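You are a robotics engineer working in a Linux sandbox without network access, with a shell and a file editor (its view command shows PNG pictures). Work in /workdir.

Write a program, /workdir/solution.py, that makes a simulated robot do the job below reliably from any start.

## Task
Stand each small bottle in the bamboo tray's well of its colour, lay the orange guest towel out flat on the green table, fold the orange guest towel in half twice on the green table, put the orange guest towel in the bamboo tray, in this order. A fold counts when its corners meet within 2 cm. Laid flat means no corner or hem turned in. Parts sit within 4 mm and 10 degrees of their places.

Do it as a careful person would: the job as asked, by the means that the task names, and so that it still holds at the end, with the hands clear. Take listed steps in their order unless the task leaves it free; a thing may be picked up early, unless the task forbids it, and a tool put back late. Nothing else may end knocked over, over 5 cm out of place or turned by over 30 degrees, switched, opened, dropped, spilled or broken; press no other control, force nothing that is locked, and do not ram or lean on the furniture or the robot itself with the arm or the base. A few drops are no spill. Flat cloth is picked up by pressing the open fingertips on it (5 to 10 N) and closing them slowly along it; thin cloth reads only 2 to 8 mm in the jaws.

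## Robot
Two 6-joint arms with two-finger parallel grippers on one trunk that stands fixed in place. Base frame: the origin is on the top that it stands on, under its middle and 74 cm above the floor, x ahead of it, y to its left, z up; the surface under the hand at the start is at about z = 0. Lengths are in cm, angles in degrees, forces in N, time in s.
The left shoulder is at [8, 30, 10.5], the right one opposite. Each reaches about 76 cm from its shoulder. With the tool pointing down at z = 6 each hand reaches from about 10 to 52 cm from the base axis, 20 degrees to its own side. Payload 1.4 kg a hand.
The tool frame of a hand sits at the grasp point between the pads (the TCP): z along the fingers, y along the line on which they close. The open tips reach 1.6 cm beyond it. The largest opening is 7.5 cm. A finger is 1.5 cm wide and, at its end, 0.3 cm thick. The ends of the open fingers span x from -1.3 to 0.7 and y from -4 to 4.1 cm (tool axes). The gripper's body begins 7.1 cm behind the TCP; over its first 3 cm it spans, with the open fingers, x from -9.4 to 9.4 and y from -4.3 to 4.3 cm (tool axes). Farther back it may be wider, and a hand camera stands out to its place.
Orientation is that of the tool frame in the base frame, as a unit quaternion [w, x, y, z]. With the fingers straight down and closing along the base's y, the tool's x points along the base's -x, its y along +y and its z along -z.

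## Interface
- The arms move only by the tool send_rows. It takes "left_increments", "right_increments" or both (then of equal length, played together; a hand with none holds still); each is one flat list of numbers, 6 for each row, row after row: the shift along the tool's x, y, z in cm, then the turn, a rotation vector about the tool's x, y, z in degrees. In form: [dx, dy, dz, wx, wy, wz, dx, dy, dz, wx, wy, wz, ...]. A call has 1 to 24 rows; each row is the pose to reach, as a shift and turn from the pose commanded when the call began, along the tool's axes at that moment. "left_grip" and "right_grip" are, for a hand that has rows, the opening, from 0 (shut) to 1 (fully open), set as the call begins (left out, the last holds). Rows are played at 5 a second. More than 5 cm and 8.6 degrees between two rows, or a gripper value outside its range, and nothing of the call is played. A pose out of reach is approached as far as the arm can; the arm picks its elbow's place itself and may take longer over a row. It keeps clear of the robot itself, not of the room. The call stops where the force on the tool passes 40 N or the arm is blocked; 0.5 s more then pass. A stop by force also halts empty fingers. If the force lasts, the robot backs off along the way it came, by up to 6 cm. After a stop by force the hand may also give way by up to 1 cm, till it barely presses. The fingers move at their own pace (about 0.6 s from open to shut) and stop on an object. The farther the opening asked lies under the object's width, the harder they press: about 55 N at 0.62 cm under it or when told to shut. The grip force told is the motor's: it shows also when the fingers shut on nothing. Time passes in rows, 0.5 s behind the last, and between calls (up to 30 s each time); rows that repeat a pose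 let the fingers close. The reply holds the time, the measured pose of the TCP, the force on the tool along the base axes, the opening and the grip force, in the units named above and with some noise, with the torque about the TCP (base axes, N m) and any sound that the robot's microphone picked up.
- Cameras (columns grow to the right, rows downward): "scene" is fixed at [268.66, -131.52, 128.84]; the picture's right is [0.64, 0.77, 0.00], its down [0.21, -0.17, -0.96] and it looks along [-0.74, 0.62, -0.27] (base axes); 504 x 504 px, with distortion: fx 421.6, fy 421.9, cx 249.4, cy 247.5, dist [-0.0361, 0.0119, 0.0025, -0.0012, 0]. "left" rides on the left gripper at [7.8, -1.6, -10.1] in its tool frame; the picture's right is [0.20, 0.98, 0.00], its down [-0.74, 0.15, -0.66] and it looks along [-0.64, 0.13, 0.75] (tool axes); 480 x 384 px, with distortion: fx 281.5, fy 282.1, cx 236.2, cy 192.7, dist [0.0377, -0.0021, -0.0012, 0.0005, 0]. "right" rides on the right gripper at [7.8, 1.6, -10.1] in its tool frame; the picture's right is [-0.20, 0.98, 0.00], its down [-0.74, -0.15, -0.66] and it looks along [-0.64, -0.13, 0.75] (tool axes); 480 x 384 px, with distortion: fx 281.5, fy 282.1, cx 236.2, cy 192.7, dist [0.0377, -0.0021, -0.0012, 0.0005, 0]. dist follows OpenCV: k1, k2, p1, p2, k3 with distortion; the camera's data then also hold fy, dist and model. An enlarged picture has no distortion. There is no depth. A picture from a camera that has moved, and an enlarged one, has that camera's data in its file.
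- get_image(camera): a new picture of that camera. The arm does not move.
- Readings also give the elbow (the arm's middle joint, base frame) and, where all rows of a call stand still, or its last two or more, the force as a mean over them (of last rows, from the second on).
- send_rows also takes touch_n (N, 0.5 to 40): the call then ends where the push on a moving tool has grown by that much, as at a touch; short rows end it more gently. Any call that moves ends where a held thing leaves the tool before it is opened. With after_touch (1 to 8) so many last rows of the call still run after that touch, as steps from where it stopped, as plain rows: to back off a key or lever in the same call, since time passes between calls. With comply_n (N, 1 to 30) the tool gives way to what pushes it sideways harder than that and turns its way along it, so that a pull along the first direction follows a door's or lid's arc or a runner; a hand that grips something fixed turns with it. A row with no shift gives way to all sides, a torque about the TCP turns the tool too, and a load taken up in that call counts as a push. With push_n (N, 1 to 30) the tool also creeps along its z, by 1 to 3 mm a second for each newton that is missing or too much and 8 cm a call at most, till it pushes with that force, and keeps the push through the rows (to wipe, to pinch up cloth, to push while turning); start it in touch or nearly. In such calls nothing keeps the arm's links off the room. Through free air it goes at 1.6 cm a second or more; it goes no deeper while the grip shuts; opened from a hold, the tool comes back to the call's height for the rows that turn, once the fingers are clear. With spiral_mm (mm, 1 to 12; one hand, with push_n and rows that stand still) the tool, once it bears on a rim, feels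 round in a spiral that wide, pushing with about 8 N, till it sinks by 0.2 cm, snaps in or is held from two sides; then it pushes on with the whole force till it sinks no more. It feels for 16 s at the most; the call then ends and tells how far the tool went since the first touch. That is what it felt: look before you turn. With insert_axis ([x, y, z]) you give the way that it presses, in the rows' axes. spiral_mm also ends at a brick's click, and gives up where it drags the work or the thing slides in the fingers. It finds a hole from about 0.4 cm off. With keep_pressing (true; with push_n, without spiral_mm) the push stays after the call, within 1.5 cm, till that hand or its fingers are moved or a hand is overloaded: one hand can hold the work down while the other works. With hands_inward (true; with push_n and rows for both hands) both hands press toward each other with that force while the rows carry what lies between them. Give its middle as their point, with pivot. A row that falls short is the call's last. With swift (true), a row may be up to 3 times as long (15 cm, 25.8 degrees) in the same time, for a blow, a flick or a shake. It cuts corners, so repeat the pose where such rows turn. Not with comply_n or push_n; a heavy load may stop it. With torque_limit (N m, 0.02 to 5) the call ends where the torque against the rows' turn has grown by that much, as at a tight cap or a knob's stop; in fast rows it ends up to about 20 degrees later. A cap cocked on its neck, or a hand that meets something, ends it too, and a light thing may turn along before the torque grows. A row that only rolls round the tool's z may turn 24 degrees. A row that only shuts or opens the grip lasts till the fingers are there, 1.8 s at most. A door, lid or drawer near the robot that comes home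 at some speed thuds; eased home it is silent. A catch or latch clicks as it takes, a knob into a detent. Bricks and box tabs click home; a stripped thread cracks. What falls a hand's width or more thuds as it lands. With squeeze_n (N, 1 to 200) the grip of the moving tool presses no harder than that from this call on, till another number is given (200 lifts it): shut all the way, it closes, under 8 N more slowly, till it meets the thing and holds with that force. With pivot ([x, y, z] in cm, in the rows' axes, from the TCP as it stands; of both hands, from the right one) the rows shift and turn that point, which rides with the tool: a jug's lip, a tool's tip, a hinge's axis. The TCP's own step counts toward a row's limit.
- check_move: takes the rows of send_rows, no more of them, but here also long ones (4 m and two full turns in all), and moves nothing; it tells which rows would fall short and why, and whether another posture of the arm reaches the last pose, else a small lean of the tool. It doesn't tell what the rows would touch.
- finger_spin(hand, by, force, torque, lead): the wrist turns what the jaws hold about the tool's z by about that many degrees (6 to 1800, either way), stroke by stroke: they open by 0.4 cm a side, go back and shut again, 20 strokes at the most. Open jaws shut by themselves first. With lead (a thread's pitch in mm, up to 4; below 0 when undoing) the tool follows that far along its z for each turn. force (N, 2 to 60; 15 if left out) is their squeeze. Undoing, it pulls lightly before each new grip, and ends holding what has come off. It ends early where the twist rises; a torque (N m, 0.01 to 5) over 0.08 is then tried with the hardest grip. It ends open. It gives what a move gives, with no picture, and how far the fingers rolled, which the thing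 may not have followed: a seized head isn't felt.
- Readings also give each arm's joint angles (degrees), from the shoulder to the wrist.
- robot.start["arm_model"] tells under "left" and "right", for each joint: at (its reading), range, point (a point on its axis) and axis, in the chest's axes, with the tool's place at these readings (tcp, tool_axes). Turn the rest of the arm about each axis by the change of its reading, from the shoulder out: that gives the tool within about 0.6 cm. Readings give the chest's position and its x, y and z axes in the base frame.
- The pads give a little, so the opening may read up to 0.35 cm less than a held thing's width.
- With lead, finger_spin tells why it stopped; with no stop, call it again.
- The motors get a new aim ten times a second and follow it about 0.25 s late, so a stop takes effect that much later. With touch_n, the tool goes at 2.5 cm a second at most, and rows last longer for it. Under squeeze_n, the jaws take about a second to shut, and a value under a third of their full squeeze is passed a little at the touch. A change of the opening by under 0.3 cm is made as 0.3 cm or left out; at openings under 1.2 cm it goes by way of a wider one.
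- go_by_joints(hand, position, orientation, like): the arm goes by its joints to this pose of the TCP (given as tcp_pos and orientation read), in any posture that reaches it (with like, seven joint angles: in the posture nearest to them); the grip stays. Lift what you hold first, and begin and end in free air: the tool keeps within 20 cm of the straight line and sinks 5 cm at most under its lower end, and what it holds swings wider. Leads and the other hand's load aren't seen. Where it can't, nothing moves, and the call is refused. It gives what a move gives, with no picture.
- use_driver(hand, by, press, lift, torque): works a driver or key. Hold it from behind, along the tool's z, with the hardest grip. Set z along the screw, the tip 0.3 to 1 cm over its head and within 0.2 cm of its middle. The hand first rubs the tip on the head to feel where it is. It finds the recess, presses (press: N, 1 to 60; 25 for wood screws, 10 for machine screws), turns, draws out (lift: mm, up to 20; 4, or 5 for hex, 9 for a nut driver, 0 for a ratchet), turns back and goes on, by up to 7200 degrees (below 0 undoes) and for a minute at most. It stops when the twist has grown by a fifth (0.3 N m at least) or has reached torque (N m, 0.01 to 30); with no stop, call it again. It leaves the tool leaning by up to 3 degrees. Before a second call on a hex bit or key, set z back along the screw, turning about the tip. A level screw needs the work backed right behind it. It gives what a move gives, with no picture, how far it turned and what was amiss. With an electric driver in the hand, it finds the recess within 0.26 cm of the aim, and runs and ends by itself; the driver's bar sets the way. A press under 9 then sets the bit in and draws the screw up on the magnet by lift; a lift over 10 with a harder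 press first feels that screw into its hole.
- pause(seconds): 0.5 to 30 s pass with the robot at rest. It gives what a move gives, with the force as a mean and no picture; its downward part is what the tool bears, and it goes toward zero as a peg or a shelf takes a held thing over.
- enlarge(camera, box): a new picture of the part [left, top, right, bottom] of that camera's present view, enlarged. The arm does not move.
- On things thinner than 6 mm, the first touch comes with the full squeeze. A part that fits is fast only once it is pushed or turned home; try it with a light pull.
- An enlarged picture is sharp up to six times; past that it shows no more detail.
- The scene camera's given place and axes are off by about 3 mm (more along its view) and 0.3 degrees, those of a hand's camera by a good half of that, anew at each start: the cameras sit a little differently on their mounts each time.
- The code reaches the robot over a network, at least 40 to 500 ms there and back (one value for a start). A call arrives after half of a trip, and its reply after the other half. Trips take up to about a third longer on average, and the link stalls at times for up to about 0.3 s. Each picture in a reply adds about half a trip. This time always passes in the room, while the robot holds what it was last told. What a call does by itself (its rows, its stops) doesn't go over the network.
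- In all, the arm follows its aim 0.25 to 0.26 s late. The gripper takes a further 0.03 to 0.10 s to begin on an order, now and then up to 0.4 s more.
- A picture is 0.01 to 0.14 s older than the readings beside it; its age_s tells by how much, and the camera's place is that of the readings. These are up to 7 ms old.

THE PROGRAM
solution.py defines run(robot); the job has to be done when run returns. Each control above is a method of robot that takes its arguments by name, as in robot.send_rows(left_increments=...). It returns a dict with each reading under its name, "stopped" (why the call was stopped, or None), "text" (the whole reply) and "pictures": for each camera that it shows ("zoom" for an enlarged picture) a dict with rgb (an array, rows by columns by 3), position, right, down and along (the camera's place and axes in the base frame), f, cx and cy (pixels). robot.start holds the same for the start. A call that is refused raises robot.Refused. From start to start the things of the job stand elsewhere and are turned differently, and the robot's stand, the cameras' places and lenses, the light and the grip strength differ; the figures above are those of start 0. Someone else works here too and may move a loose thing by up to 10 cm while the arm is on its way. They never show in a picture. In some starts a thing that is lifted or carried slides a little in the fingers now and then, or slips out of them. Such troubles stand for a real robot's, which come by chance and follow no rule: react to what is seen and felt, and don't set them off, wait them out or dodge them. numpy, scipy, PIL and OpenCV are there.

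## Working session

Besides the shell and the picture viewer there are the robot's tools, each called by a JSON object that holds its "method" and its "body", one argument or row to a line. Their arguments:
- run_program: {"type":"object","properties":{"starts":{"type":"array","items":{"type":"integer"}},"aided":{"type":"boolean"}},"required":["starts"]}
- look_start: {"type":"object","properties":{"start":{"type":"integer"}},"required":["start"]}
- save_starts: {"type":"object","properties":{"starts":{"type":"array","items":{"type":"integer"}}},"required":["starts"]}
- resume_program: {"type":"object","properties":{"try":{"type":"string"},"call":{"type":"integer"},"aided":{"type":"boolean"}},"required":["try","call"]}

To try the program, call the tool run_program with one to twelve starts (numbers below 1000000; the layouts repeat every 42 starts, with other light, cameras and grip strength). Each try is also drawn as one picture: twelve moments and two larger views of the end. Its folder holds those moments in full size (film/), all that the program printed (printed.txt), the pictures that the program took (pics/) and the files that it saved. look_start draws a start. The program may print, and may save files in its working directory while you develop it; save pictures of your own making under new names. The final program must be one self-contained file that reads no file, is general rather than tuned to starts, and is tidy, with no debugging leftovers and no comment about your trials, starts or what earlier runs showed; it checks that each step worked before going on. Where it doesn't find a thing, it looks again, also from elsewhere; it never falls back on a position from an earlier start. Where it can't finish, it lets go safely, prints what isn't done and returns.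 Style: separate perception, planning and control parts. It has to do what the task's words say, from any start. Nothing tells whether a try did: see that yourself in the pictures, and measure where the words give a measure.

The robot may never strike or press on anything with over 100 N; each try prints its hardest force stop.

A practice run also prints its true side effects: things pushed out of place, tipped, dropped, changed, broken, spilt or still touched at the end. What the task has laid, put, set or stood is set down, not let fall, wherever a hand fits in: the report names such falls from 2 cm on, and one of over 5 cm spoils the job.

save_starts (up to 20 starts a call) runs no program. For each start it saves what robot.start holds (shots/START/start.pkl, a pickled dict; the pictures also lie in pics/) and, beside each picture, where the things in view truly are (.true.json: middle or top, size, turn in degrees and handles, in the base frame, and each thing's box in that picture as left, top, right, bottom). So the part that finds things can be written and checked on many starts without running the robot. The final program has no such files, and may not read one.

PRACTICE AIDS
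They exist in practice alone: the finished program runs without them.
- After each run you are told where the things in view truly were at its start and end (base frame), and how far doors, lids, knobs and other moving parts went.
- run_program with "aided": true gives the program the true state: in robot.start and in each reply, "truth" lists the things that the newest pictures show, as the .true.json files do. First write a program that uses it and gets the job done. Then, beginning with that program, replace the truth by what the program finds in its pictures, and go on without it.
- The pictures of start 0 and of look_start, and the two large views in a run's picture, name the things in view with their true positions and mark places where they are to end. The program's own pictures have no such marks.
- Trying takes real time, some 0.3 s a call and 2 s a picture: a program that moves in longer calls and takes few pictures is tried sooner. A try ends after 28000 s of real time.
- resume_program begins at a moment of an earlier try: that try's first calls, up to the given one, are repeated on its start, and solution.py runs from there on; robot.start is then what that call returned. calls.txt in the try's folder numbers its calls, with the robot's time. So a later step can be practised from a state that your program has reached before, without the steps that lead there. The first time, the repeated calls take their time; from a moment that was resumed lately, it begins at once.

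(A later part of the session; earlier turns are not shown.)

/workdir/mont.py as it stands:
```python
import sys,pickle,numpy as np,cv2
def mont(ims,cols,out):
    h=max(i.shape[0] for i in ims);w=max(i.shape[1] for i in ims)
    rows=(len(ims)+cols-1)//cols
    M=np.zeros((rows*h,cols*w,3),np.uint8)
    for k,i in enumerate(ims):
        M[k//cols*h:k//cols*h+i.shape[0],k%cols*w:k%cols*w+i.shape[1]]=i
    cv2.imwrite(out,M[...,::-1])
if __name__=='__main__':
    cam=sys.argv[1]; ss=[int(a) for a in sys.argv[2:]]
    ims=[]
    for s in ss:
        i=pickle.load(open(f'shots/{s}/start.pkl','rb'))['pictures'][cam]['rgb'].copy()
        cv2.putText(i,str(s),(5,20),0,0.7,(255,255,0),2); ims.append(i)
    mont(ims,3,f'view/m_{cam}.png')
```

{"method": "run_program", "body": {
  "starts": [0,4,7,11,16,20,22,28,29,32,37,39],
  "aided": true
}}

```text
start 0: the program ran to its end; ended at 1091 s after 540 calls; force stops 0; side effects: none; picture: runs/053_start0/film.png
truly, at the start (base frame, cm): bamboo tray middle [33.8, 30.1, 1.3], turned 113.0 degrees; small hand cream bottle middle [39.1, -32.6, 4.3], turned 73.0 degrees; small bath foam bottle middle [46.3, -41.2, 4.3], turned 73.0 degrees; small shower gel bottle middle [45.1, -34.4, 4.3], turned 73.0 degrees; small sun lotion bottle middle [34.4, -37.6, 4.3], turned 73.0 degrees; small pillow mist bottle middle [40.3, -39.4, 4.3], turned 73.0 degrees; orange guest towel middle [40.5, -7.4, 2.0], its own corners [[37.7, -16.3, 0.3], [45.3, -4.3, 0.3], [49.2, 0.9, 2.8], [32.4, -15.0, 0.3]], 27% lying open; bamboo tray top [36.3, 31.1, 0.6], turned 113.0 degrees; small grey tray middle [41.2, -36.4, 0.7], turned 73.0 degrees; sugar lumps carton middle [25.4, 33.9, -25.0], turned 90.0 degrees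; rosehip tea tin middle [25.4, 26.0, -26.6], turned 90.0 degrees
truly, at the end (base frame, cm): bamboo tray middle [33.8, 30.1, 1.3], turned 113.0 degrees; small hand cream bottle middle [24.3, 17.3, 4.5], turned 163.0 degrees; small bath foam bottle middle [22.6, 21.0, 4.5], turned -171.0 degrees; small shower gel bottle middle [21.1, 24.8, 4.5], turned 148.0 degrees; small sun lotion bottle middle [19.4, 28.6, 4.5], turned -147.0 degrees; small pillow mist bottle middle [17.8, 32.3, 4.5], turned -131.0 degrees; orange guest towel middle [36.3, 31.8, 1.8], its own corners [[47.8, 28.5, 0.9], [47.7, 27.4, 1.3], [48.4, 27.4, 2.1], [47.2, 28.6, 2.7]], 26% lying open; green table top [28.0, -5.0, 0.0], turned 90.0 degrees; bamboo tray top [36.3, 31.2, 0.6], turned 113.0 degrees; small grey tray middle [41.2, -36.4, 0.7], turned 73.0 degrees; sugar lumps carton middle [25.4, 33.9, -25.0], turned 90.0 degrees
bottles done 278 580.9
site [36.5 -2.5] 0
  c2+1 c3+1 w 0.26 0.41 span 31.5 n375 t755 S0>0 0.84 sz [37.9 23.8] rag 6.4
  c2+1 c1+1 w 0.35 0.26 span 25.4 n410 t831 S0>1 1.0 sz [43.9 27.5] rag 0.3
  fold pull 9 [-0.1 -0.2][-0.1  0.3]w 0.26 0.26 [-9.  -0.4][-7.9 -0.9] n435 t890 S1>2 0.52 sz [21.  28.5] rag 0.9 at [38. -6.] 0 err [ 2. -2.] 3 off (-0.0 -1.3) (0.9 -1.7) d 1.9
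[0. 0.]w 0.67  n457 t932 S2>2 0.52 sz [21.3 28.7] rag 0.7 at [30. -3.] 26 err [-0.  0.] 1 off (-0.2 -1.3) (0.7 -1.5) d 1.6
  fold pull 0 [ 0.  -0.1][0. 0.]w 0.43 0.46 [-0.4  0.3][-0.1 -0.2] n492 t994 S2>3 0.28 sz [22.1 14.5] rag 0.7 at [ 34. -10.] 25 err [ 0. -0.] -1 off (-0.2 -1.2) (0.4 -1.4) (0.4 0.5) d 1.8
[-0.1  0.2]w 0.84  n527 t1065 S3>4 0.26 sz [22.  14.7] rag 0.6 at [36. 32.] 13 err [-0.  1.] -10 off (-0.4 -1.0) (0.3 -1.2) (-0.6 0.2) d 1.7
DONE 540 1090.5

start 4: the program ran to its end; ended at 2082 s after 1000 calls; force stops 0; side effects: none; picture: runs/053_start4/film.png
truly, at the start (base frame, cm): bamboo tray middle [33.3, 27.6, 1.3], turned 69.0 degrees; small hand cream bottle middle [28.1, -34.0, 4.3], turned 100.0 degrees; small bath foam bottle middle [38.3, -38.6, 4.3], turned 100.0 degrees; small shower gel bottle middle [34.2, -33.0, 4.3], turned 100.0 degrees; small sun lotion bottle middle [26.1, -40.6, 4.3], turned 100.0 degrees; small pillow mist bottle middle [32.2, -39.6, 4.3], turned 100.0 degrees; orange guest towel middle [35.5, -7.4, 2.0], its own corners [[32.7, -16.3, 0.3], [40.3, -4.3, 0.3], [44.2, 0.9, 2.8], [27.4, -15.0, 0.3]], 27% lying open; green table top [23.0, -5.0, 0.0], turned 90.0 degrees; bamboo tray top [35.8, 26.7, 0.6], turned 69.0 degrees; small grey tray middle [31.7, -36.5, 0.7], turned 100.0 degrees
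truly, at the end (base frame, cm): bamboo tray middle [33.3, 27.6, 1.3], turned 69.0 degrees; small hand cream bottle middle [17.5, 24.8, 4.5], turned 165.0 degrees; small bath foam bottle middle [18.9, 28.7, 4.5], turned -66.0 degrees; small shower gel bottle middle [20.3, 32.6, 4.5], turned -30.0 degrees; small sun lotion bottle middle [21.7, 36.4, 4.5], turned -31.0 degrees; small pillow mist bottle middle [23.2, 40.2, 4.5], turned -138.0 degrees; orange guest towel middle [36.5, 27.0, 1.8], its own corners [[42.8, 17.3, 0.9], [42.4, 16.3, 1.4], [42.5, 15.9, 2.0], [43.1, 17.6, 2.7]], 26% lying open; green table top [23.0, -5.0, 0.0], turned 90.0 degrees; bamboo tray top [35.8, 26.7, 0.6], turned 69.0 degrees; small grey tray middle [31.6, -36.5, 0.7], turned 100.0 degrees
Trying again: the yellow bottle has slid in the jaws.
Trying again: the yellow bottle has slid in the jaws.
Trying again: the green bottle has slid in the jaws.
bottles done 491 1029.0
site [34.5 -3. ] 0
  c2+0 c3+1 w 0.24 0.41 span 31.6 n596 t1235 S0>0 0.79 sz [35.8 22.7] rag 6.2
  c2+1 c1+1 w 0.24 0.27 span 25.6 n635 t1317 S0>0 1.0 sz [43.8 27.3] rag 1.0
  c2+1 c1+1 w 0.24 0.27 span 25.3 n673 t1396 S0>0 0.73 sz [30.3 27.8] rag 1.9
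  c3+1 c0+2 w 0.27 0.31 span 25.2 n714 t1481 S0>0 0.92 sz [41.4 27.7] rag 5.5
  c3+1 c0+1 w 0.31 0.27 span 25.6 n750 t1562 S0>0 0.74 sz [32.2 27.3] rag 1.2
  c2+1 c1+1 w 0.31 0.27 span 24.4 n790 t1646 S0>0 0.96 sz [42.5 27.1] rag 2.0
  c3+1 c0+2 w 0.24 0.34 span 25.1 n828 t1724 S0>0 0.8 sz [34.7 28.5] rag 1.1
  c2+1 c1+2 w 0.27 0.34 span 25.5 n870 t1812 S0>1 1.0 sz [43.8 27.5] rag 0.6
  fold pull 9 [-0.2 -0.2][0.1 0.2]w 0.27 0.24 [-9.2  0.1][-8.  -0.3] n895 t1873 S1>2 0.53 sz [21.4 29.1] rag 0.9 at [37. -6.] -2 err [ 1. -1.] 1 off (0.5 -1.5) (0.8 -1.7) d 1.8
[0. 0.]w 0.75  n917 t1916 S2>2 0.52 sz [20.6 28.5] rag 0.8 at [30. -5.] 26 err [ 0. -0.] 1 off (0.4 -1.4) (0.7 -1.6) d 1.7
  fold pull 0 [-0.6 -0.3][0. 0.]w 0.44 0.44 [-0.6  0.1][-0.5  0. ] n953 t1989 S2>3 0.28 sz [22.  14.1] rag 0.3 at [ 33. -11.] 25 err [-0.  0.] -1 off (0.3 -1.5) (0.5 -1.7) (-0.0 0.2) d 2.0
[-0.1  0.2]w 0.82  n988 t2060 S3>4 0.26 sz [21.8 14.2] rag 0.4 at [36. 28.] -27 err [0. 1.] -7 off (0.1 -1.1) (0.4 -1.4) (0.1 0.4) d 1.8
DONE 1000 2081.4

start 7: the program ran to its end; ended at 1707 s after 830 calls; force stops 0; side effects: none; picture: runs/053_start7/film.png
truly, at the start (base frame, cm): bamboo tray middle [38.0, 22.5, 1.3], turned 80.0 degrees; small hand cream bottle middle [39.6, -32.6, 4.3], turned 94.0 degrees; small bath foam bottle middle [49.3, -38.1, 4.3], turned 94.0 degrees; small shower gel bottle middle [45.8, -32.1, 4.3], turned 94.0 degrees; small sun lotion bottle middle [36.9, -39.0, 4.3], turned 94.0 degrees; small pillow mist bottle middle [43.1, -38.5, 4.3], turned 94.0 degrees; orange guest towel middle [40.5, -7.4, 2.0], its own corners [[37.7, -16.3, 0.3], [45.3, -4.3, 0.3], [49.2, 0.9, 2.8], [32.4, -15.0, 0.3]], 27% lying open; green table top [28.0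, -5.0, 0.0], turned 90.0 degrees; bamboo tray top [40.6, 22.1, 0.6], turned 80.0 degrees; small grey tray middle [42.9, -35.4, 0.7], turned 94.0 degrees
truly, at the end (base frame, cm): bamboo tray middle [37.9, 22.5, 1.3], turned 80.0 degrees; small hand cream bottle middle [22.9, 16.9, 4.5], turned 143.0 degrees; small bath foam bottle middle [23.5, 21.0, 4.5], turned 153.0 degrees; small shower gel bottle middle [24.3, 25.1, 4.5], turned 88.0 degrees; small sun lotion bottle middle [25.1, 29.0, 4.5], turned -171.0 degrees; small pillow mist bottle middle [25.8, 33.1, 4.5], turned -151.0 degrees; orange guest towel middle [41.2, 22.2, 1.8], its own corners [[49.3, 13.5, 0.9], [48.5, 12.7, 1.4], [48.9, 12.1, 2.0], [49.2, 13.7, 2.8]], 26% lying open; green table top [28.0, -5.0, 0.0], turned 90.0 degrees; bamboo tray top [40.6, 22.1, 0.6], turned 80.0 degrees; small grey tray middle [42.9, -35.4, 0.7], turned 94.0 degrees
bottles done 281 634.7
site [37.5 -7.5] 0
  c2+1 c3+1 w 0.27 0.39 span 31.6 n383 t828 S0>0 0.79 sz [34.4 25. ] rag 4.6
  c2+1 c1+1 w 0.2 0.23 span 25.6 n421 t911 S0>1 1.0 sz [43.6 27.8] rag 0.7
  fold pull 12 [ 0.3 -0.3][0.4 0.1]w 0.23 0.23 [-12.6  -1.1][-12.8  -1.9] n445 t965 S1>2 0.52 sz [21.3 28.1] rag 1.2 at [ 34. -12.] -6 err [-1. -3.] -2 off (-0.1 -1.2) (1.3 -1.6) d 2.0
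[0. 0.]w 0.7  n467 t1011 S2>2 0.52 sz [21.3 27.8] rag 0.9 at [ 29. -13.] 21 err [-1.  1.] 1 off (-0.2 -1.1) (0.9 -1.3) d 1.6
  fold pull 0 [0.  0.2][0. 0.]w 0.43 0.43 [0.2 0.4][ 0.7 -0.6] n499 t1072 S2>3 0.28 sz [22.  14.8] rag 0.4 at [ 33. -20.] 23 err [ 1. -1.] 2 off (-0.3 -1.2) (0.3 -1.9) (-0.3 -0.2) d 1.9
[0.1 0.3]w 0.86  n543 t1164 S3>0 0.26 sz [29.4 19.3] rag 4.4 at [39. 22.] -10 err [-1. -1.] 2 off (-0.7 -0.9) (-0.2 -1.4) (-0.1 0.2) d 1.6
Trying again: the towel shows no two corners that the hands can take.
Trying again: the towel is not to be seen.
 n605 t1283 S0>0 0.26 sz [28.5 20.3] rag 2.5
Trying again: the towel shows no two corners that the hands can take.
Trying again: the towel is not to be seen.
 n665 t1389 S0>0 0.26 sz [27.7 18.9] rag 3.9
Trying again: the towel shows no two corners that the hands can take.
Trying again: the towel is not to be seen.
 n725 t1500 S0>0 0.26 sz [28.6 20.5] rag 2.7
Trying again: the towel shows no two corners that the hands can take.
Trying again: the towel is not to be seen.
 n779 t1603 S0>0 0.26 sz [30.  19.2] rag 4.9
Trying again: the towel shows no two corners that the hands can take.
 n798 t1639 S0>0 0.26 sz [22.2 15. ] rag 2.2
Trying again: the towel shows no two corners that the hands can take.
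 n814 t1671 S0>0 0.26 sz [23.4 16.2] rag 1.9
Trying again: the towel shows no two corners that the hands can take.
 n830 t1707 S0>0 0.26 sz [21.1 15.6] rag 3.2
FAILED 830 Setback('the towel does not come to lie as it should') ['run:2505', 'run:2097']

start 11: the program ran to its end; ended at 1287 s after 689 calls; force stops 1, the hardest at 40 N; side effects: none; picture: runs/053_start11/film.png
truly, at the start (base frame, cm): bamboo tray middle [36.1, 43.5, 1.3], turned 108.0 degrees; small hand cream bottle middle [36.2, -17.5, 4.3], turned 120.0 degrees; small bath foam bottle middle [47.3, -18.2, 4.3], turned 120.0 degrees; small shower gel bottle middle [41.5, -14.4, 4.3], turned 120.0 degrees; small sun lotion bottle middle [36.6, -24.4, 4.3], turned 120.0 degrees; small pillow mist bottle middle [41.9, -21.3, 4.3], turned 120.0 degrees; orange guest towel middle [40.5, 12.6, 2.0], its own corners [[37.7, 3.7, 0.3], [45.3, 15.7, 0.3], [49.2, 20.9, 2.8], [32.4, 5.0, 0.3]], 27% lying open; bamboo tray top [38.7, 44.3, 0.6], turned 108.0 degrees; small grey tray middle [40.4, -18.6, 0.7], turned 120.0 degrees; rosehip tea tin middle [25.4, 46.0, -26.6], turned 90.0 degrees
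truly, at the end (base frame, cm): bamboo tray middle [36.1, 43.5, 1.3], turned 108.0 degrees; small hand cream bottle middle [25.5, 31.6, 4.5], turned 180.0 degrees; small bath foam bottle middle [24.3, 35.4, 4.5], turned 180.0 degrees; small shower gel bottle middle [23.1, 39.3, 4.5], turned -111.0 degrees; small sun lotion bottle middle [21.7, 43.1, 4.5], turned -5.0 degrees; orange guest towel middle [29.6, 7.2, 1.4], its own corners [[24.6, -4.0, 0.3], [30.9, -7.3, 0.4], [32.6, 20.1, 0.3], [30.9, 22.3, 0.3]], 30% lying open; green table top [28.0, 15.0, 0.0], turned 90.0 degrees; bamboo tray top [38.7, 44.3, 0.6], turned 108.0 degrees; small grey tray middle [40.4, -18.6, 0.7], turned 120.0 degrees
bottles done 267 529.1
site [38.  8.] 0
  c2+1 c3+1 w 0.31 0.39 span 31.5STOPPED 359 stopped in row 4 (right hand): the force on the tool passed its limit at 40 N (the reading
 n367 t692 S0>0 0.87 sz [40.4 22.2] rag 6.2
  c2+1 c1+2 w 0.31 0.34 span 23.7 n403 t757 S0>1 0.98 sz [43.4 27. ] rag 1.0
  fold pull 8 [-0.1 -0.2][-0.2  0.9]w 0.25 0.28 [-8.1  1.7][-7.9  1. ] n437 t826 S1>0 0.52 sz [20.7 28.1] rag 1.3 at [40.  6.] -6 err [1. 0.] 1 off (-1.4 -0.6) (1.0 -1.4) d 1.7
  c3+20 c1+20 w 0.42 0.45 span 25.4 n479 t898 S0>0 0.28 sz [12.4 27.4] rag 1.8
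  c3+5 c0+5 w 0.0 0.34 Trying again: the pinch did not take the towel.
 n503 t944 S0>0 0.28 sz [12.7 27.5] rag 2.0
  c2+5 c1+4 w 0.0 0.0 Trying again: the pinch did not take the towel.
 n524 t987 S0>0 0.29 sz [12.6 27.3] rag 2.0
  c3+5 c0+4 w 0.0 0.34 Trying again: the pinch did not take the towel.
 n548 t1032 S0>0 0.29 sz [12.6 27.8] rag 1.8
  c2+5 c1+3 w 0.0 0.0 Trying again: the pinch did not take the towel.
 n569 t1070 S0>0 0.29 sz [12.8 27.3] rag 1.9
  c3+5 c0+4 w 0.0 0.36 Trying again: the pinch did not take the towel.
 n593 t1115 S0>0 0.29 sz [12.9 27.8] rag 1.8
  c2+5 c1+4 w 0.0 0.31 Trying again: the pinch did not take the towel.
 n623 t1162 S0>0 0.29 sz [12.8 27.1] rag 1.7
  c3+5 c0+4 w 0.0 0.45 Trying again: the pinch did not take the towel.
 n644 t1204 S0>0 0.29 sz [13.4 28.2] rag 1.8
  c2+5 c1+4 w 0.0 0.22 Trying again: the pinch did not take the towel.
 n668 t1246 S0>0 0.3 sz [13.2 27.5] rag 2.0
  c2+6 c1+4 w 0.0 0.39 Trying again: the pinch did not take the towel.
 n689 t1287 S0>0 0.3 sz [13.8 27.2] rag 2.2
FAILED 689 Setback('the towel does not come to lie as it should') ['run:2505', 'run:2097']

start 16: the program ran to its end; ended at 1750 s after 942 calls; force stops 0; side effects: none; picture: runs/053_start16/film.png
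truly, at the start (base frame, cm): bamboo tray middle [31.3, 42.9, 1.3], turned 76.0 degrees; small hand cream bottle middle [36.0, -14.3, 4.3], turned 61.0 degrees; small bath foam bottle middle [41.1, -24.3, 4.3], turned 61.0 degrees; small shower gel bottle middle [41.4, -17.3, 4.3], turned 61.0 degrees; small pillow mist bottle middle [35.7, -21.2, 4.3], turned 61.0 degrees; orange guest towel middle [40.5, 12.6, 2.0], its own corners [[37.7, 3.7, 0.3], [45.3, 15.7, 0.3], [49.2, 20.9, 2.8], [32.4, 5.0, 0.3]], 27% lying open; green table top [28.0, 15.0, 0.0], turned 90.0 degrees; bamboo tray top [33.9, 42.2, 0.6], turned 76.0 degrees; small grey tray middle [37.2, -18.5, 0.7], turned 61.0 degrees
truly, at the end (base frame, cm): bamboo tray middle [31.3, 42.9, 1.3], turned 76.0 degrees; small hand cream bottle middle [16.0, 38.1, 4.5], turned -140.0 degrees; small bath foam bottle middle [16.8, 42.1, 4.5], turned -113.0 degrees; orange guest towel middle [27.9, 8.2, 0.6], its own corners [[38.4, -5.1, 0.3], [38.6, -5.7, 0.8], [38.2, 21.9, 0.8], [37.0, 22.1, 0.3]], 52% lying open; green table top [28.0, 15.0, 0.0], turned 90.0 degrees; bamboo tray top [33.9, 42.2, 0.6], turned 76.0 degrees; small grey tray middle [37.2, -18.5, 0.7], turned 61.0 degrees
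bottles done 280 558.2
site [38.   7.5] 0
  c2+1 c3+1 w 0.25 0.42 span 31.6 n389 t732 S0>0 0.85 sz [35.3 26.1] rag 4.9
  c2+1 c1+0 w 0.2 0.25 STOPPED 399 stopped in row 5 (right hand): the held thing left the tool; the commanded pose is now the
Trying again: the towel has slipped from the fingers.
 n421 t790 S0>0 0.54 sz [27.8 17.6] rag 7.2
  c2+13 c0+6 w 0.75 0.28 span 31.2 n480 t894 S0>0 0.43 sz [22.5 23.3] rag 3.8
  c2+12 c1+1 w 0.0 0.23 Trying again: the pinch did not take the towel.
 n510 t948 S0>0 0.44 sz [29.8 15.6] rag 6.1
  c0+4 c1+8 w 0.55 0.2 span 31.7 n575 t1058 S0>0 0.77 sz [38.3 22.3] rag 5.2
  c1+9 c2+1 w 0.4 0.35 span 27.6 n627 t1153 S0>0 0.55 sz [27.6 22.5] rag 4.4
  c0+1 c3+9 w 0.3 0.33 span 24.7 n669 t1231 S0>0 0.78 sz [34.3 28.4] rag 1.9
  c3+11 c2+2 w 0.42 0.3 span 25.8 n717 t1322 S0>0 0.29 sz [ 6.8 36.6] rag 4.6
  c0+6 c2+1 w 0.3 0.33 span 31.6 n779 t1435 S0>0 0.45 sz [30.4 18.5] rag 4.0
  c2+1 c1+1 w 0.3 0.25 span 25.7 n822 t1523 S0>1 0.99 sz [43.3 27.5] rag 0.7
  fold pull 13 [-0.1 -0.1][-0.3  0.3]w 0.28 0.25 [-13.4  -0.6][-12.1  -0.9] n856 t1591 S1>0 0.52 sz [21.2 28.1] rag 2.0 at [38.  6.] 6 err [ 2. -3.] 4 off (0.0 -1.6) (-1.8 1.5) d 2.3
  c3+20 c1+21 w 0.4 0.8 span 25.9 n896 t1669 S0>0 0.35 sz [15.2 28.3] rag 1.2
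  c3+5 c0+8 w 0.42 0.3 span 25.4 n942 t1750 S0>0 0.52 sz [21.9 27.9] rag 0.5
FAILED 942 Setback('the towel does not come to lie as it should') ['run:2505', 'run:2097']

start 20: the program ran to its end; ended at 919 s after 497 calls; force stops 0; side effects: none; picture: runs/053_start20/film.png
truly, at the start (base frame, cm): bamboo tray middle [32.1, 18.9, 1.3], turned 72.0 degrees; small hand cream bottle middle [37.2, -47.4, 4.3], turned 92.0 degrees; small bath foam bottle middle [46.7, -53.3, 4.3], turned 92.0 degrees; small shower gel bottle middle [43.4, -47.2, 4.3], turned 92.0 degrees; small sun lotion bottle middle [34.3, -53.8, 4.3], turned 92.0 degrees; small pillow mist bottle middle [40.5, -53.5, 4.3], turned 92.0 degrees; orange guest towel middle [40.5, -17.4, 2.0], its own corners [[37.7, -26.3, 0.3], [45.3, -14.3, 0.3], [49.2, -9.1, 2.8], [32.4, -25.0, 0.3]], 27% lying open; green table top [28.0, -15.0, 0.0], turned 90.0 degrees; bamboo tray top [34.7, 18.0, 0.6], turned 72.0 degrees; small grey tray middle [40.4, -50.4, 0.7], turned 92.0 degrees
truly, at the end (base frame, cm): bamboo tray middle [32.1, 18.9, 1.3], turned 72.0 degrees; small hand cream bottle middle [37.2, -47.4, 4.3], turned 92.0 degrees; small bath foam bottle middle [47.1, -53.2, 4.3], turned 91.0 degrees; small shower gel bottle middle [43.4, -47.2, 4.3], turned 92.0 degrees; small sun lotion bottle middle [34.3, -53.8, 4.3], turned 92.0 degrees; small pillow mist bottle middle [41.5, -54.6, 1.8], turned 93.0 degrees; orange guest towel middle [40.5, -17.4, 2.0], its own corners [[37.7, -26.3, 0.3], [45.3, -14.3, 0.3], [49.2, -9.1, 2.8], [32.4, -25.0, 0.3]], 27% lying open; green table top [28.0, -15.0, 0.0], turned 90.0 degrees; bamboo tray top [34.7, 18.0,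 0.6], turned 72.0 degrees; small grey tray middle [40.4, -50.4, 0.7], turned 92.0 degrees
Trying again: the purple bottle has slid in the jaws.
Trying again: the purple bottle has slid in the jaws.
Trying again: the purple bottle has slid in the jaws.
Trying again: the left hand can't get there.
Trying again: the left hand can't get there.
Trying again: the left hand can't get there.
FAILED 497 Setback("the left hand can't get there") ['run:2504', 'run:1921', 'persist:1565', '<lambda>:1921', 'bring:1891', 'pick_with_either:1882', 'pick:1750', 'plan_bottle_grip:1016', 'best_posture:1003']

start 22: the program ran to its end; ended at 1470 s after 779 calls; force stops 0; side effects: none; picture: runs/053_start22/film.png
truly, at the start (base frame, cm): bamboo tray middle [35.6, 22.9, 1.3], turned 73.0 degrees; small hand cream bottle middle [34.0, -33.1, 4.3], turned 102.0 degrees; small bath foam bottle middle [44.4, -37.4, 4.3], turned 102.0 degrees; small shower gel bottle middle [40.1, -31.9, 4.3], turned 102.0 degrees; small sun lotion bottle middle [32.2, -39.8, 4.3], turned 102.0 degrees; small pillow mist bottle middle [38.3, -38.6, 4.3], turned 102.0 degrees; orange guest towel middle [40.5, -7.4, 2.0], its own corners [[37.7, -16.3, 0.3], [45.3, -4.3, 0.3], [49.2, 0.9, 2.8], [32.4, -15.0, 0.3]], 27% lying open; green table top [28.0, -5.0, 0.0], turned 90.0 degrees; bamboo tray top [38.2, 22.1, 0.6], turned 73.0 degrees; small grey tray middle [37.7, -35.6, 0.7], turned 102.0 degrees
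truly, at the end (base frame, cm): bamboo tray middle [35.6, 22.9, 1.3], turned 73.0 degrees; small hand cream bottle middle [20.0, 19.1, 4.5], turned 167.0 degrees; small bath foam bottle middle [21.2, 23.0, 4.5], turned 170.0 degrees; small shower gel bottle middle [22.5, 26.9, 4.5], turned -157.0 degrees; small sun lotion bottle middle [23.5, 30.9, 4.5], turned -48.0 degrees; small pillow mist bottle middle [24.7, 34.9, 4.5], turned 169.0 degrees; orange guest towel middle [39.7, 23.2, 1.9], its own corners [[47.5, 15.0, 0.9], [47.6, 14.1, 1.4], [47.3, 12.4, 1.0], [46.1, 13.9, 3.4]], 27% lying open; green table top [28.0, -5.0, 0.0], turned 90.0 degrees; bamboo tray top [38.2, 22.1, 0.6], turned 73.0 degrees; small grey tray middle [37.7, -35.6, 0.7], turned 102.0 degrees
Trying again: the purple bottle has slid in the jaws.
Trying again: the green bottle has slid in the jaws.
bottles done 406 798.2
site [38.  -8.5] 0
  c2+1 c3+1 w 0.36 0.41 span 31.6 n507 t966 S0>0 0.74 sz [37.8 22.2] rag 5.9
  c2+3 c1+0 w 0.0 0.23 Trying again: the pinch did not take the towel.
 n531 t1009 S0>0 0.75 sz [38.3 21.9] rag 5.3
  c2+3 c1+0 w 0.25 0.24 span 22.6 n566 t1079 S0>0 0.85 sz [42.2 25.6] rag 4.0
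  c3+1 c0+2 w 0.26 0.25 span 24.4 n602 t1146 S0>0 0.82 sz [35.2 27.8] rag 1.0
  c2+0 c1+2 w 0.26 0.28 span 25.1 n642 t1217 S0>1 1.0 sz [43.7 27.6] rag 0.4
  fold pull 14 [ 0.3 -0.3][ 0.2 -0.1]w 0.31 0.26 [-15.3  -0.7][-15.1  -1.3] n666 t1263 S1>2 0.52 sz [22.1 28.4] rag 1.1 at [ 34. -11.] -1 err [-1. -2.] -1 off (0.5 -1.5) (1.6 -1.5) d 2.2
[0. 0.]w 0.55  n688 t1303 S2>2 0.53 sz [21.8 27.6] rag 1.4 at [ 30. -11.] 21 err [-0.  0.] -1 off (0.5 -1.5) (1.9 -1.6) d 2.4
  fold pull 0 [0.2 0.1][0. 0.]w 0.48 0.81 [0.5 0.6][ 0.5 -0.1] n731 t1374 S2>3 0.28 sz [21.2 14.1] rag 1.2 at [ 33. -18.] 21 err [ 0. -1.] -0 off (0.3 -3.5) (0.5 -1.3) (-1.4 -2.5) d 3.5
[0. 0.]w 1.14  n766 t1441 S3>4 0.27 sz [22.4 13.7] rag 1.2 at [40. 23.] -22 err [1. 1.] -5 off (0.8 -2.5) (0.4 -0.8) (-0.9 -1.5) d 2.6
DONE 779 1470.2

start 28: the program ran to its end; ended at 1657 s after 809 calls; force stops 0; side effects: none; picture: runs/053_start28/film.png
truly, at the start (base frame, cm): bamboo tray middle [34.2, 24.4, 1.3], turned 92.0 degrees; small hand cream bottle middle [27.9, -31.2, 4.3], turned 111.0 degrees; small bath foam bottle middle [38.8, -33.6, 4.3], turned 111.0 degrees; small shower gel bottle middle [33.7, -28.9, 4.3], turned 111.0 degrees; small sun lotion bottle middle [27.3, -38.1, 4.3], turned 111.0 degrees; small pillow mist bottle middle [33.0, -35.8, 4.3], turned 111.0 degrees; orange guest towel middle [30.5, -7.4, 2.0], its own corners [[27.7, -16.3, 0.3], [35.3, -4.3, 0.3], [39.2, 0.9, 2.8], [22.4, -15.0, 0.3]], 27% lying open; bamboo tray top [36.9, 24.5, 0.6], turned 92.0 degrees; small grey tray middle [31.9, -32.9, 0.7], turned 111.0 degrees
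truly, at the end (base frame, cm): bamboo tray middle [34.2, 24.5, 1.3], turned 92.0 degrees; small hand cream bottle middle [20.5, 15.9, 4.5], turned -169.0 degrees; small bath foam bottle middle [20.5, 20.0, 4.5], turned -160.0 degrees; small shower gel bottle middle [20.4, 24.1, 4.5], turned -123.0 degrees; small sun lotion bottle middle [20.2, 28.3, 4.5], turned -149.0 degrees; small pillow mist bottle middle [20.1, 32.3, 4.5], turned -91.0 degrees; orange guest towel middle [38.1, 25.1, 1.8], its own corners [[48.3, 18.9, 0.9], [48.0, 17.9, 1.3], [48.1, 17.4, 1.8], [47.8, 19.4, 3.0]], 26% lying open; green table top [18.0, -5.0, 0.0], turned 90.0 degrees; small grey tray middle [31.9, -32.9, 0.7], turned 111.0 degrees
bottles done 291 627.3
site [33.5 -2. ] 0
  c2+4 c0+6 w 0.29 0.0 Trying again: the pinch did not take the towel.
 n357 t735 S0>0 0.27 sz [12.6 22.8] rag 4.3
  c2+1 c3+3 w 0.26 0.49 span 31.6STOPPED 404 stopped in row 2 (left hand): the arm was blocked (arm near the other arm); the commanded 
 n423 t856 S0>0 0.57 sz [35.5 20.8] rag 4.3
  c2+1 c1+2 w 0.35 0.29 span 24.8 n467 t945 S0>0 1.0 sz [43.4 27.6] rag 1.7
  c2+1 c1+1 w 0.23 0.26 span 25.4 n509 t1041 S0>0 0.7 sz [29.7 27.7] rag 1.6
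  c3+1 c0+2 w 0.26 0.29 span 24.8 n555 t1134 S0>0 0.92 sz [42.1 27.3] rag 4.2
  c2+1 c1+2 w 0.0 0.29 Trying again: the pinch did not take the towel.
 n585 t1191 S0>0 0.99 sz [42.7 27. ] rag 1.3
  c3+1 c0+1 w 0.23 0.26 span 25.6 n624 t1277 S0>0 0.76 sz [32.6 27.9] rag 0.4
  c2+2 c1+2 w 0.26 0.29 span 25.0 n669 t1368 S0>1 1.0 sz [43.4 27.7] rag 0.8
  fold pull 6 [ 0.1 -0.1][0.6 0.1]w 0.23 0.26 [-6.2  0.5][-4.4 -0.3] n696 t1428 S1>2 0.52 sz [21.2 28.1] rag 0.4 at [38. -5.] 3 err [ 1. -2.] 7 off (-0.3 -1.4) (0.1 -1.5) d 1.5
[0.5 0.1]w 0.49  n718 t1473 S2>2 0.51 sz [21.  27.6] rag 0.7 at [33. -5.] 24 err [-1.  1.] 0 off (-0.5 -1.3) (0.3 -1.5) d 1.5
  fold pull 0 [0.  0.5][0. 0.]w 0.43 0.35 [ 0.3 -0.1][ 0.3 -0.5] n758 t1551 S2>3 0.28 sz [21.5 14.5] rag 0.5 at [ 37. -12.] 19 err [ 1. -1.] -6 off (-0.3 -1.3) (-0.4 -1.9) (-0.6 0.5) d 2.4
[0.1 0.3]w 0.81  n796 t1630 S3>4 0.26 sz [29.2 18.5] rag 2.8 at [36. 24.] 6 err [-1. -1.] 4 off (-0.4 -1.0) (-0.3 -1.5) (-0.4 0.5) d 2.0
DONE 809 1657.3

start 29: the program ran to its end; ended at 1210 s after 684 calls; force stops 0; side effects: none; picture: runs/053_start29/film.png
truly, at the start (base frame, cm): bamboo tray middle [31.7, 53.0, 1.3], turned 92.0 degrees; small hand cream bottle middle [28.4, -7.5, 4.3], turned 78.0 degrees; small bath foam bottle middle [36.2, -15.5, 4.3], turned 78.0 degrees; small shower gel bottle middle [34.4, -8.8, 4.3], turned 78.0 degrees; small sun lotion bottle middle [24.1, -13.0, 4.3], turned 78.0 degrees; small pillow mist bottle middle [30.2, -14.2, 4.3], turned 78.0 degrees; orange guest towel middle [35.5, 17.6, 2.0], its own corners [[32.7, 8.7, 0.3], [40.3, 20.7, 0.3], [44.2, 25.9, 2.8], [27.4, 10.0, 0.3]], 27% lying open; green table top [23.0, 20.0, 0.0], turned 90.0 degrees;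 bamboo tray top [34.4, 53.1, 0.6], turned 92.0 degrees; small grey tray middle [30.8, -11.2, 0.7], turned 78.0 degrees
truly, at the end (base frame, cm): bamboo tray middle [31.7, 53.0, 1.3], turned 92.0 degrees; small hand cream bottle middle [28.4, -7.5, 4.3], turned 78.0 degrees; small bath foam bottle middle [12.7, 30.7, 1.4], turned 39.0 degrees; small shower gel bottle middle [17.9, 52.4, 4.5], turned -100.0 degrees; small sun lotion bottle middle [17.7, 56.6, 4.5], turned -117.0 degrees; small pillow mist bottle middle [17.6, 60.6, 4.5], turned -90.0 degrees; orange guest towel middle [35.5, 17.6, 2.0], its own corners [[32.7, 8.7, 0.3], [40.3, 20.7, 0.3], [44.2, 25.9, 2.8], [27.4, 10.0, 0.3]], 27% lying open; green table top [23.0, 20.0, 0.0], turned 90.0 degrees; bamboo tray top [34.4, 53.1, 0.6], turned 92.0 degrees; small grey tray middle [30.8, -11.2, 0.7], turned 78.0 degrees
Trying again: the yellow bottle has slid in the jaws.
Trying again: the green bottle has slid in the jaws.
STOPPED 347 stopped in row 20 (left hand): the held thing left the tool; the commanded pose is now the
Trying again: the green bottle did not get there.
Trying again: the right hand can't get there.
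Trying again: the right hand can't get there.
Trying again: the right hand can't get there.
Trying again: the right hand can't get there.
FAILED 684 Setback("the right hand can't get there") ['run:2504', 'run:1921', 'persist:1565', '<lambda>:1921', 'bring:1891', 'pick_with_either:1882', 'pick:1750', 'plan_bottle_grip:1016', 'best_posture:1003']

start 32: the program ran to its end; ended at 1840 s after 940 calls; force stops 0; side effects: none; picture: runs/053_start32/film.png
truly, at the start (base frame, cm): bamboo tray middle [28.9, 11.1, 1.3], turned 83.0 degrees; small hand cream bottle middle [41.3, -43.8, 4.3], turned 66.0 degrees; small bath foam bottle middle [47.2, -53.2, 4.3], turned 66.0 degrees; small shower gel bottle middle [46.9, -46.3, 4.3], turned 66.0 degrees; small sun lotion bottle middle [35.9, -48.1, 4.3], turned 66.0 degrees; small pillow mist bottle middle [41.5, -50.7, 4.3], turned 66.0 degrees; orange guest towel middle [40.5, -17.4, 2.0], its own corners [[37.7, -26.3, 0.3], [45.3, -14.3, 0.3], [49.2, -9.1, 2.8], [32.4, -25.0, 0.3]], 27% lying open; green table top [28.0, -15.0, 0.0], turned 90.0 degrees; bamboo tray top [31.6, 10.7, 0.6], turned 83.0 degrees; small grey tray middle [42.8, -47.9, 0.7], turned 66.0 degrees
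truly, at the end (base frame, cm): bamboo tray middle [28.9, 11.1, 1.3], turned 83.0 degrees; small hand cream bottle middle [14.2, 4.8, 4.5], turned 150.0 degrees; small bath foam bottle middle [14.6, 8.8, 4.5], turned 76.0 degrees; small shower gel bottle middle [15.1, 13.0, 4.5], turned 126.0 degrees; small sun lotion bottle middle [15.6, 17.0, 4.5], turned -154.0 degrees; small pillow mist bottle middle [16.3, 21.0, 4.5], turned -175.0 degrees; orange guest towel middle [29.1, -19.6, 0.6], its own corners [[27.1, -31.0, 0.9], [50.1, -31.8, 0.3], [47.1, -4.5, 0.3], [20.3, -7.2, 0.9]], 79% lying open; green table top [28.0, -15.0, 0.0], turned 90.0 degrees; bamboo tray top [31.5, 10.7, 0.6], turned 83.0 degrees; small grey tray middle [42.8, -47.9, 0.7], turned 66.0 degrees
bottles done 277 563.3
site [ 35.5 -20.5] 12
  c1+11 c0+4 w 0.62 0.39 span 31.5 n388 t766 S0>0 0.36 sz [34.5  8.6] rag 4.4
  c1+1 c2+15 w 0.28 0.24 span 31.3 n449 t889 S0>0 0.68 sz [40.  16.1] rag 4.4
  c0+5 c3+7 w 0.28 0.25 span 23.1 n490 t970 S0>0 0.86 sz [38.1 28.1] rag 1.8
  c0+2 c3+8 w 0.26 0.4 span 28.4 n537 t1075 S0>0 0.58 sz [29.4 23.6] rag 3.9
  c1+16 c0+1 w 0.28 0.26 span 23.9 n584 t1156 S0>0 0.65 sz [28.8 28.5] rag 5.1
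  c1+7 c0+1 w 0.28 0.29 span 24.2 n622 t1230 S0>0 0.35 sz [15.6 32.5] rag 5.5
  c2+1 c1+9 w 0.26 0.42 span 24.9Trying again: there is no clear way for the hands with the towel.
 n673 t1334 S0>0 0.51 sz [34.1 18. ] rag 2.2
  c3+11 c0+13 w 0.34 0.45 span 22.8 n713 t1416 S0>0 0.69 sz [30.1 22.6] rag 4.6
  c1+2 c0+9 w 0.28 0.34 span 31.7Trying again: there is no clear way for the hands with the towel.
 n766 t1523 S0>0 0.41 sz [13.4 33.4] rag 5.1
  c2+4 c1+3 w 0.37 0.25 span 19.4 n804 t1601 S0>0 0.68 sz [28.3 26.9] rag 4.8
  c2+3 c1+10 w 0.39 0.4 span 25.6 n854 t1686 S0>0 0.67 sz [29.3 25.1] rag 4.8
  c2+16 c1+10 w 0.0 0.41 Trying again: the pinch did not take the towel.
 n886 t1747 S0>0 0.67 sz [29.9 24. ] rag 5.2
  c3+7 c0+2 w 0.32 0.29 span 18.2 n940 t1840 S0>0 0.79 sz [34.2 27.9] rag 0.6
FAILED 940 Setback('the towel does not come to lie as it should') ['run:2505', 'run:2097']

start 37: the program ran to its end; ended at 2356 s after 1050 calls; force stops 0; side effects: none; picture: runs/053_start37/film.png
truly, at the start (base frame, cm): bamboo tray middle [32.2, 56.0, 1.3], turned 96.0 degrees; small bath foam bottle middle [45.4, -19.6, 4.3], turned 98.0 degrees; small shower gel bottle middle [41.5, -13.9, 4.3], turned 98.0 degrees; small pillow mist bottle middle [39.3, -20.4, 4.3], turned 98.0 degrees; orange guest towel middle [40.5, 12.6, 2.0], its own corners [[37.7, 3.7, 0.3], [45.3, 15.7, 0.3], [49.2, 20.9, 2.8], [32.4, 5.0, 0.3]], 27% lying open; bamboo tray top [34.9, 56.2, 0.6], turned 96.0 degrees; small grey tray middle [38.9, -17.4, 0.7], turned 98.0 degrees
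truly, at the end (base frame, cm): bamboo tray middle [32.2, 55.9, 1.3], turned 96.0 degrees; orange guest towel middle [39.6, 5.7, 0.8], its own corners [[18.6, -6.3, 0.5], [44.2, -1.8, 0.3], [55.1, 20.9, 0.3], [22.5, 19.7, 1.1]], 66% lying open; green table top [28.0, 15.0, 0.0], turned 90.0 degrees; bamboo tray top [34.9, 56.2, 0.6], turned 96.0 degrees; small grey tray middle [38.9, -17.4, 0.7], turned 98.0 degrees
Trying again: the pink bottle has slid in the jaws.
Trying again: the pink bottle has slid in the jaws.
bottles done 412 928.7
site [38.  7.] 0
  c2+6 c3+6 w 0.46 0.27 span 31.3 n498 t1113 S0>0 0.68 sz [41.2 18.5] rag 4.2
  c3+1 c0+1 w 0.41 0.24 span 25.9 n540 t1211 S0>1 0.99 sz [42.8 27.4] rag 0.8
  fold pull 11 [-0.3 -0.3][-0.5  0.6]w 0.35 0.0 Trying again: the pinch did not take the towel.
 n564 t1271 S1>0 1.0 sz [42.2 26.8] rag 0.9 at [35.  9.] 4 err [-1.  0.] -0 off (42.8 0.0) (-43.4 -0.6) d 27.6
  c3+2 c0+1 w 0.27 0.3 span 25.2 n600 t1353 S0>0 0.74 sz [32.4 27.8] rag 0.6
  c2+2 c1+0 w 0.24 0.24 span 25.6 n638 t1439 S0>1 1.0 sz [43.2 27.3] rag 0.6
  fold pull 8 [-0.1  0.2][-0.3  0.4]w 0.27 0.24 [-8.8  1.4][-6.3  1.2] n671 t1516 S1>0 0.52 sz [20.8 27.4] rag 2.2 at [40.  3.] -3 err [ 1. -1.] 3 off (0.1 -1.4) (0.7 -1.5) d 1.6
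  c3+20 c0+21 w 0.59 0.3 span 26.5 n710 t1604 S0>0 0.32 sz [13.7 28.7] rag 0.9
  c3+8 c0+6 w 0.43 0.38 span 26.2 n751 t1699 S0>0 0.58 sz [25.6 28.2] rag 0.5
  c3+10 c0+11 w 0.41 0.35 span 25.8 n790 t1792 S0>0 0.34 sz [14.7 27.9] rag 0.9
  c2+6 c1+6 w 0.7 0.35 span 25.7 n829 t1884 S0>0 0.77 sz [33.3 28.5] rag 1.0
  c2+6 c1+7 w 0.46 0.49 span 25.5 n872 t1981 S0>0 0.55 sz [23.9 27.8] rag 1.1
  c2+7 c1+12 w 0.38 0.46 span 30.7Trying again: the right arm was stopped on its way.
 n961 t2172 S0>0 0.58 sz [24.8 25.3] rag 6.0
  c2+1 c3+1 w 0.78 0.24 span 31.6Trying again: the right arm was stopped on its way.
 n1050 t2356 S0>0 0.66 sz [34.8 25.5] rag 5.1
FAILED 1050 Setback('the towel does not come to lie as it should') ['run:2505', 'run:2097']

start 39: the program ran to its end; ended at 1620 s after 855 calls; force stops 0; side effects: none; picture: runs/053_start39/film.png
truly, at the start (base frame, cm): bamboo tray middle [24.2, 58.1, 1.3], turned 78.0 degrees; small hand cream bottle middle [28.0, -8.3, 4.3], turned 107.0 degrees; small bath foam bottle middle [38.7, -11.5, 4.3], turned 107.0 degrees; small shower gel bottle middle [33.9, -6.5, 4.3], turned 107.0 degrees; small sun lotion bottle middle [26.8, -15.1, 4.3], turned 107.0 degrees; small pillow mist bottle middle [32.7, -13.3, 4.3], turned 107.0 degrees; orange guest towel middle [35.5, 17.6, 2.0], its own corners [[32.7, 8.7, 0.3], [40.3, 20.7, 0.3], [44.2, 25.9, 2.8], [27.4, 10.0, 0.3]], 27% lying open; green table top [23.0, 20.0, 0.0], turned 90.0 degrees; bamboo tray top [26.8, 57.5, 0.6], turned 78.0 degrees; small grey tray middle [31.8, -10.3, 0.7], turned 107.0 degrees
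truly, at the end (base frame, cm): bamboo tray middle [24.2, 58.1, 1.3], turned 78.0 degrees; orange guest towel middle [33.8, 13.9, 0.6], its own corners [[44.8, 0.1, 0.8], [44.1, 1.5, 0.3], [43.0, 28.7, 0.3], [43.0, 26.5, 2.3]], 52% lying open; green table top [23.0, 20.0, 0.0], turned 90.0 degrees; bamboo tray top [26.8, 57.5, 0.6], turned 78.0 degrees; small grey tray middle [31.8, -10.3, 0.7], turned 107.0 degrees
Trying again: the yellow bottle has slid in the jaws.
bottles done 329 679.0
site [38. 13.] 0
  c2+1 c3+1 w 0.28 0.42 span 31.5 n437 t851 S0>0 0.71 sz [36.  23.1] rag 2.4
  c2+2 c1+0 w 0.29 0.28 span 20.6 n469 t912 S0>0 0.74 sz [32.1 26.3] rag 1.4
  c3+2 c0+1 w 0.26 0.22 span 25.4 n515 t998 S0>1 1.0 sz [42.6 27.1] rag 0.8
  fold pull 15 [-0.5  0.3][-0.5 -0.2]w 0.28 0.26 [-17.5   1.5][-17.6   0.4] n542 t1051 S1>2 0.52 sz [21.5 27.8] rag 0.4 at [32. 15.] 1 err [-2.  1.] -1 off (1.3 -0.7) (0.4 -1.4) d 1.5
[0. 0.]w 0.7  n574 t1104 S2>2 0.51 sz [21.1 27.3] rag 0.7 at [28. 13.] 27 err [-1. -0.] -0 off (1.4 -0.6) (-0.2 -1.3) d 1.5
  fold pull 0 Trying again: the right arm was stopped on its way.
 n594 t1136 S2>2 0.51 sz [21.1 26.9] rag 0.9 at [28. 13.] 26 err [-0.  7.] -1 off (0.1 27.6) (1.4 -0.6) (-0.1 26.2) d 28.1
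  fold pull 0 Trying again: the right arm was stopped on its way.
 n613 t1173 S2>2 0.51 sz [21.  27.5] rag 1.1 at [28. 13.] 26 err [0. 7.] -0 off (0.1 27.6) (1.4 -0.6) (-0.1 26.2) d 28.1
  c3+1 c1+1 [-0.7  0.8][0.5 0.4]w 0.52 0.28 span 24.5 n651 t1247 S2>0 0.79 sz [34.1 27.2] rag 1.5 at [36. 15.] 2 err [-2.  2.] 2 off (-0.3 27.6) (-27.7 -2.5) (-23.1 24.2) d 40.7
  c2+2 c1+1 w 0.25 0.28 span 25.3 n699 t1332 S0>0 1.0 sz [42.1 27.5] rag 1.4
  c2+2 c1+2 w 0.25 0.42 span 26.9 n746 t1423 S0>0 0.69 sz [27.9 27.9] rag 2.3
  c3+2 c0+1 w 0.24 0.28 span 25.2 n791 t1506 S0>0 1.0 sz [42.7 27. ] rag 3.6
  c3+4 c0+1 w 0.0 0.28 Trying again: the pinch did not take the towel.
 n821 t1559 S0>1 0.98 sz [42.7 26.9] rag 1.0
  fold pull 15 [-0.4  0.1][-0.3 -0.1]w 0.31 0.24 [-16.7   2. ][-15.9   1.1] n854 t1619 S1>2 0.52 sz [21.  27.3] rag 0.9 at [33. 13.] 1 err [-1.  1.] 0 off (0.7 -1.4) (-0.0 -2.2) d 2.2
FAILED 855 Setback('the towel does not come to lie as it should') ['run:2505', 'run:2097']
```

```bash
cd /workdir
cat pm.py; ls runs/053_start11/pics | grep o_ | tr '\n' ' '; python3 pm.py -c4 -h420 '053_start11/pics/o_437.png' '053_start16/pics/o_856.png' '053_start37/pics/o_671.png' '053_start7/pics/o_543.png' '053_start4/pics/o_635.png' '053_start28/pics/o_467.png' '053_start39/pics/o_699.png' '053_start39/pics/o_791.png'
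```

```text
"""pm.py 'glob' ... : montage of run pictures"""
import sys,glob,cv2,numpy as np
from mont import mont
a=sys.argv[1:];cols=4;h=380
while a[0].startswith('-'):
    o=a.pop(0)
    if o[1]=='c':cols=int(o[2:])
    if o[1]=='h':h=int(o[2:])
ims=[]
for g in a:
    for f in sorted(glob.glob('runs/'+g)):
        if not f.endswith('png'):continue
        i=cv2.imread(f)[...,::-1];i=cv2.resize(i,None,fx=h/i.shape[0],fy=h/i.shape[0],interpolation=cv2.INTER_AREA)
        i=cv2.copyMakeBorder(i,0,0,0,max(0,int(h*1.25)-i.shape[1]),0)[:,:int(h*1.25)].copy();p=f.split('/')
        cv2.putText(i,p[1][:3]+' '+p[1].split('start')[1]+' '+p[-1][:-4],(4,14),0,.5,(255,255,0),1);ims.append(i)
mont(ims,cols,'view/m.png');print(len(ims))
o_319.png o_367.png o_403.png o_437.png o_479.png o_503.png o_524.png o_548.png o_569.png o_593.png o_623.png o_644.png o_668.png o_689.png 8
```

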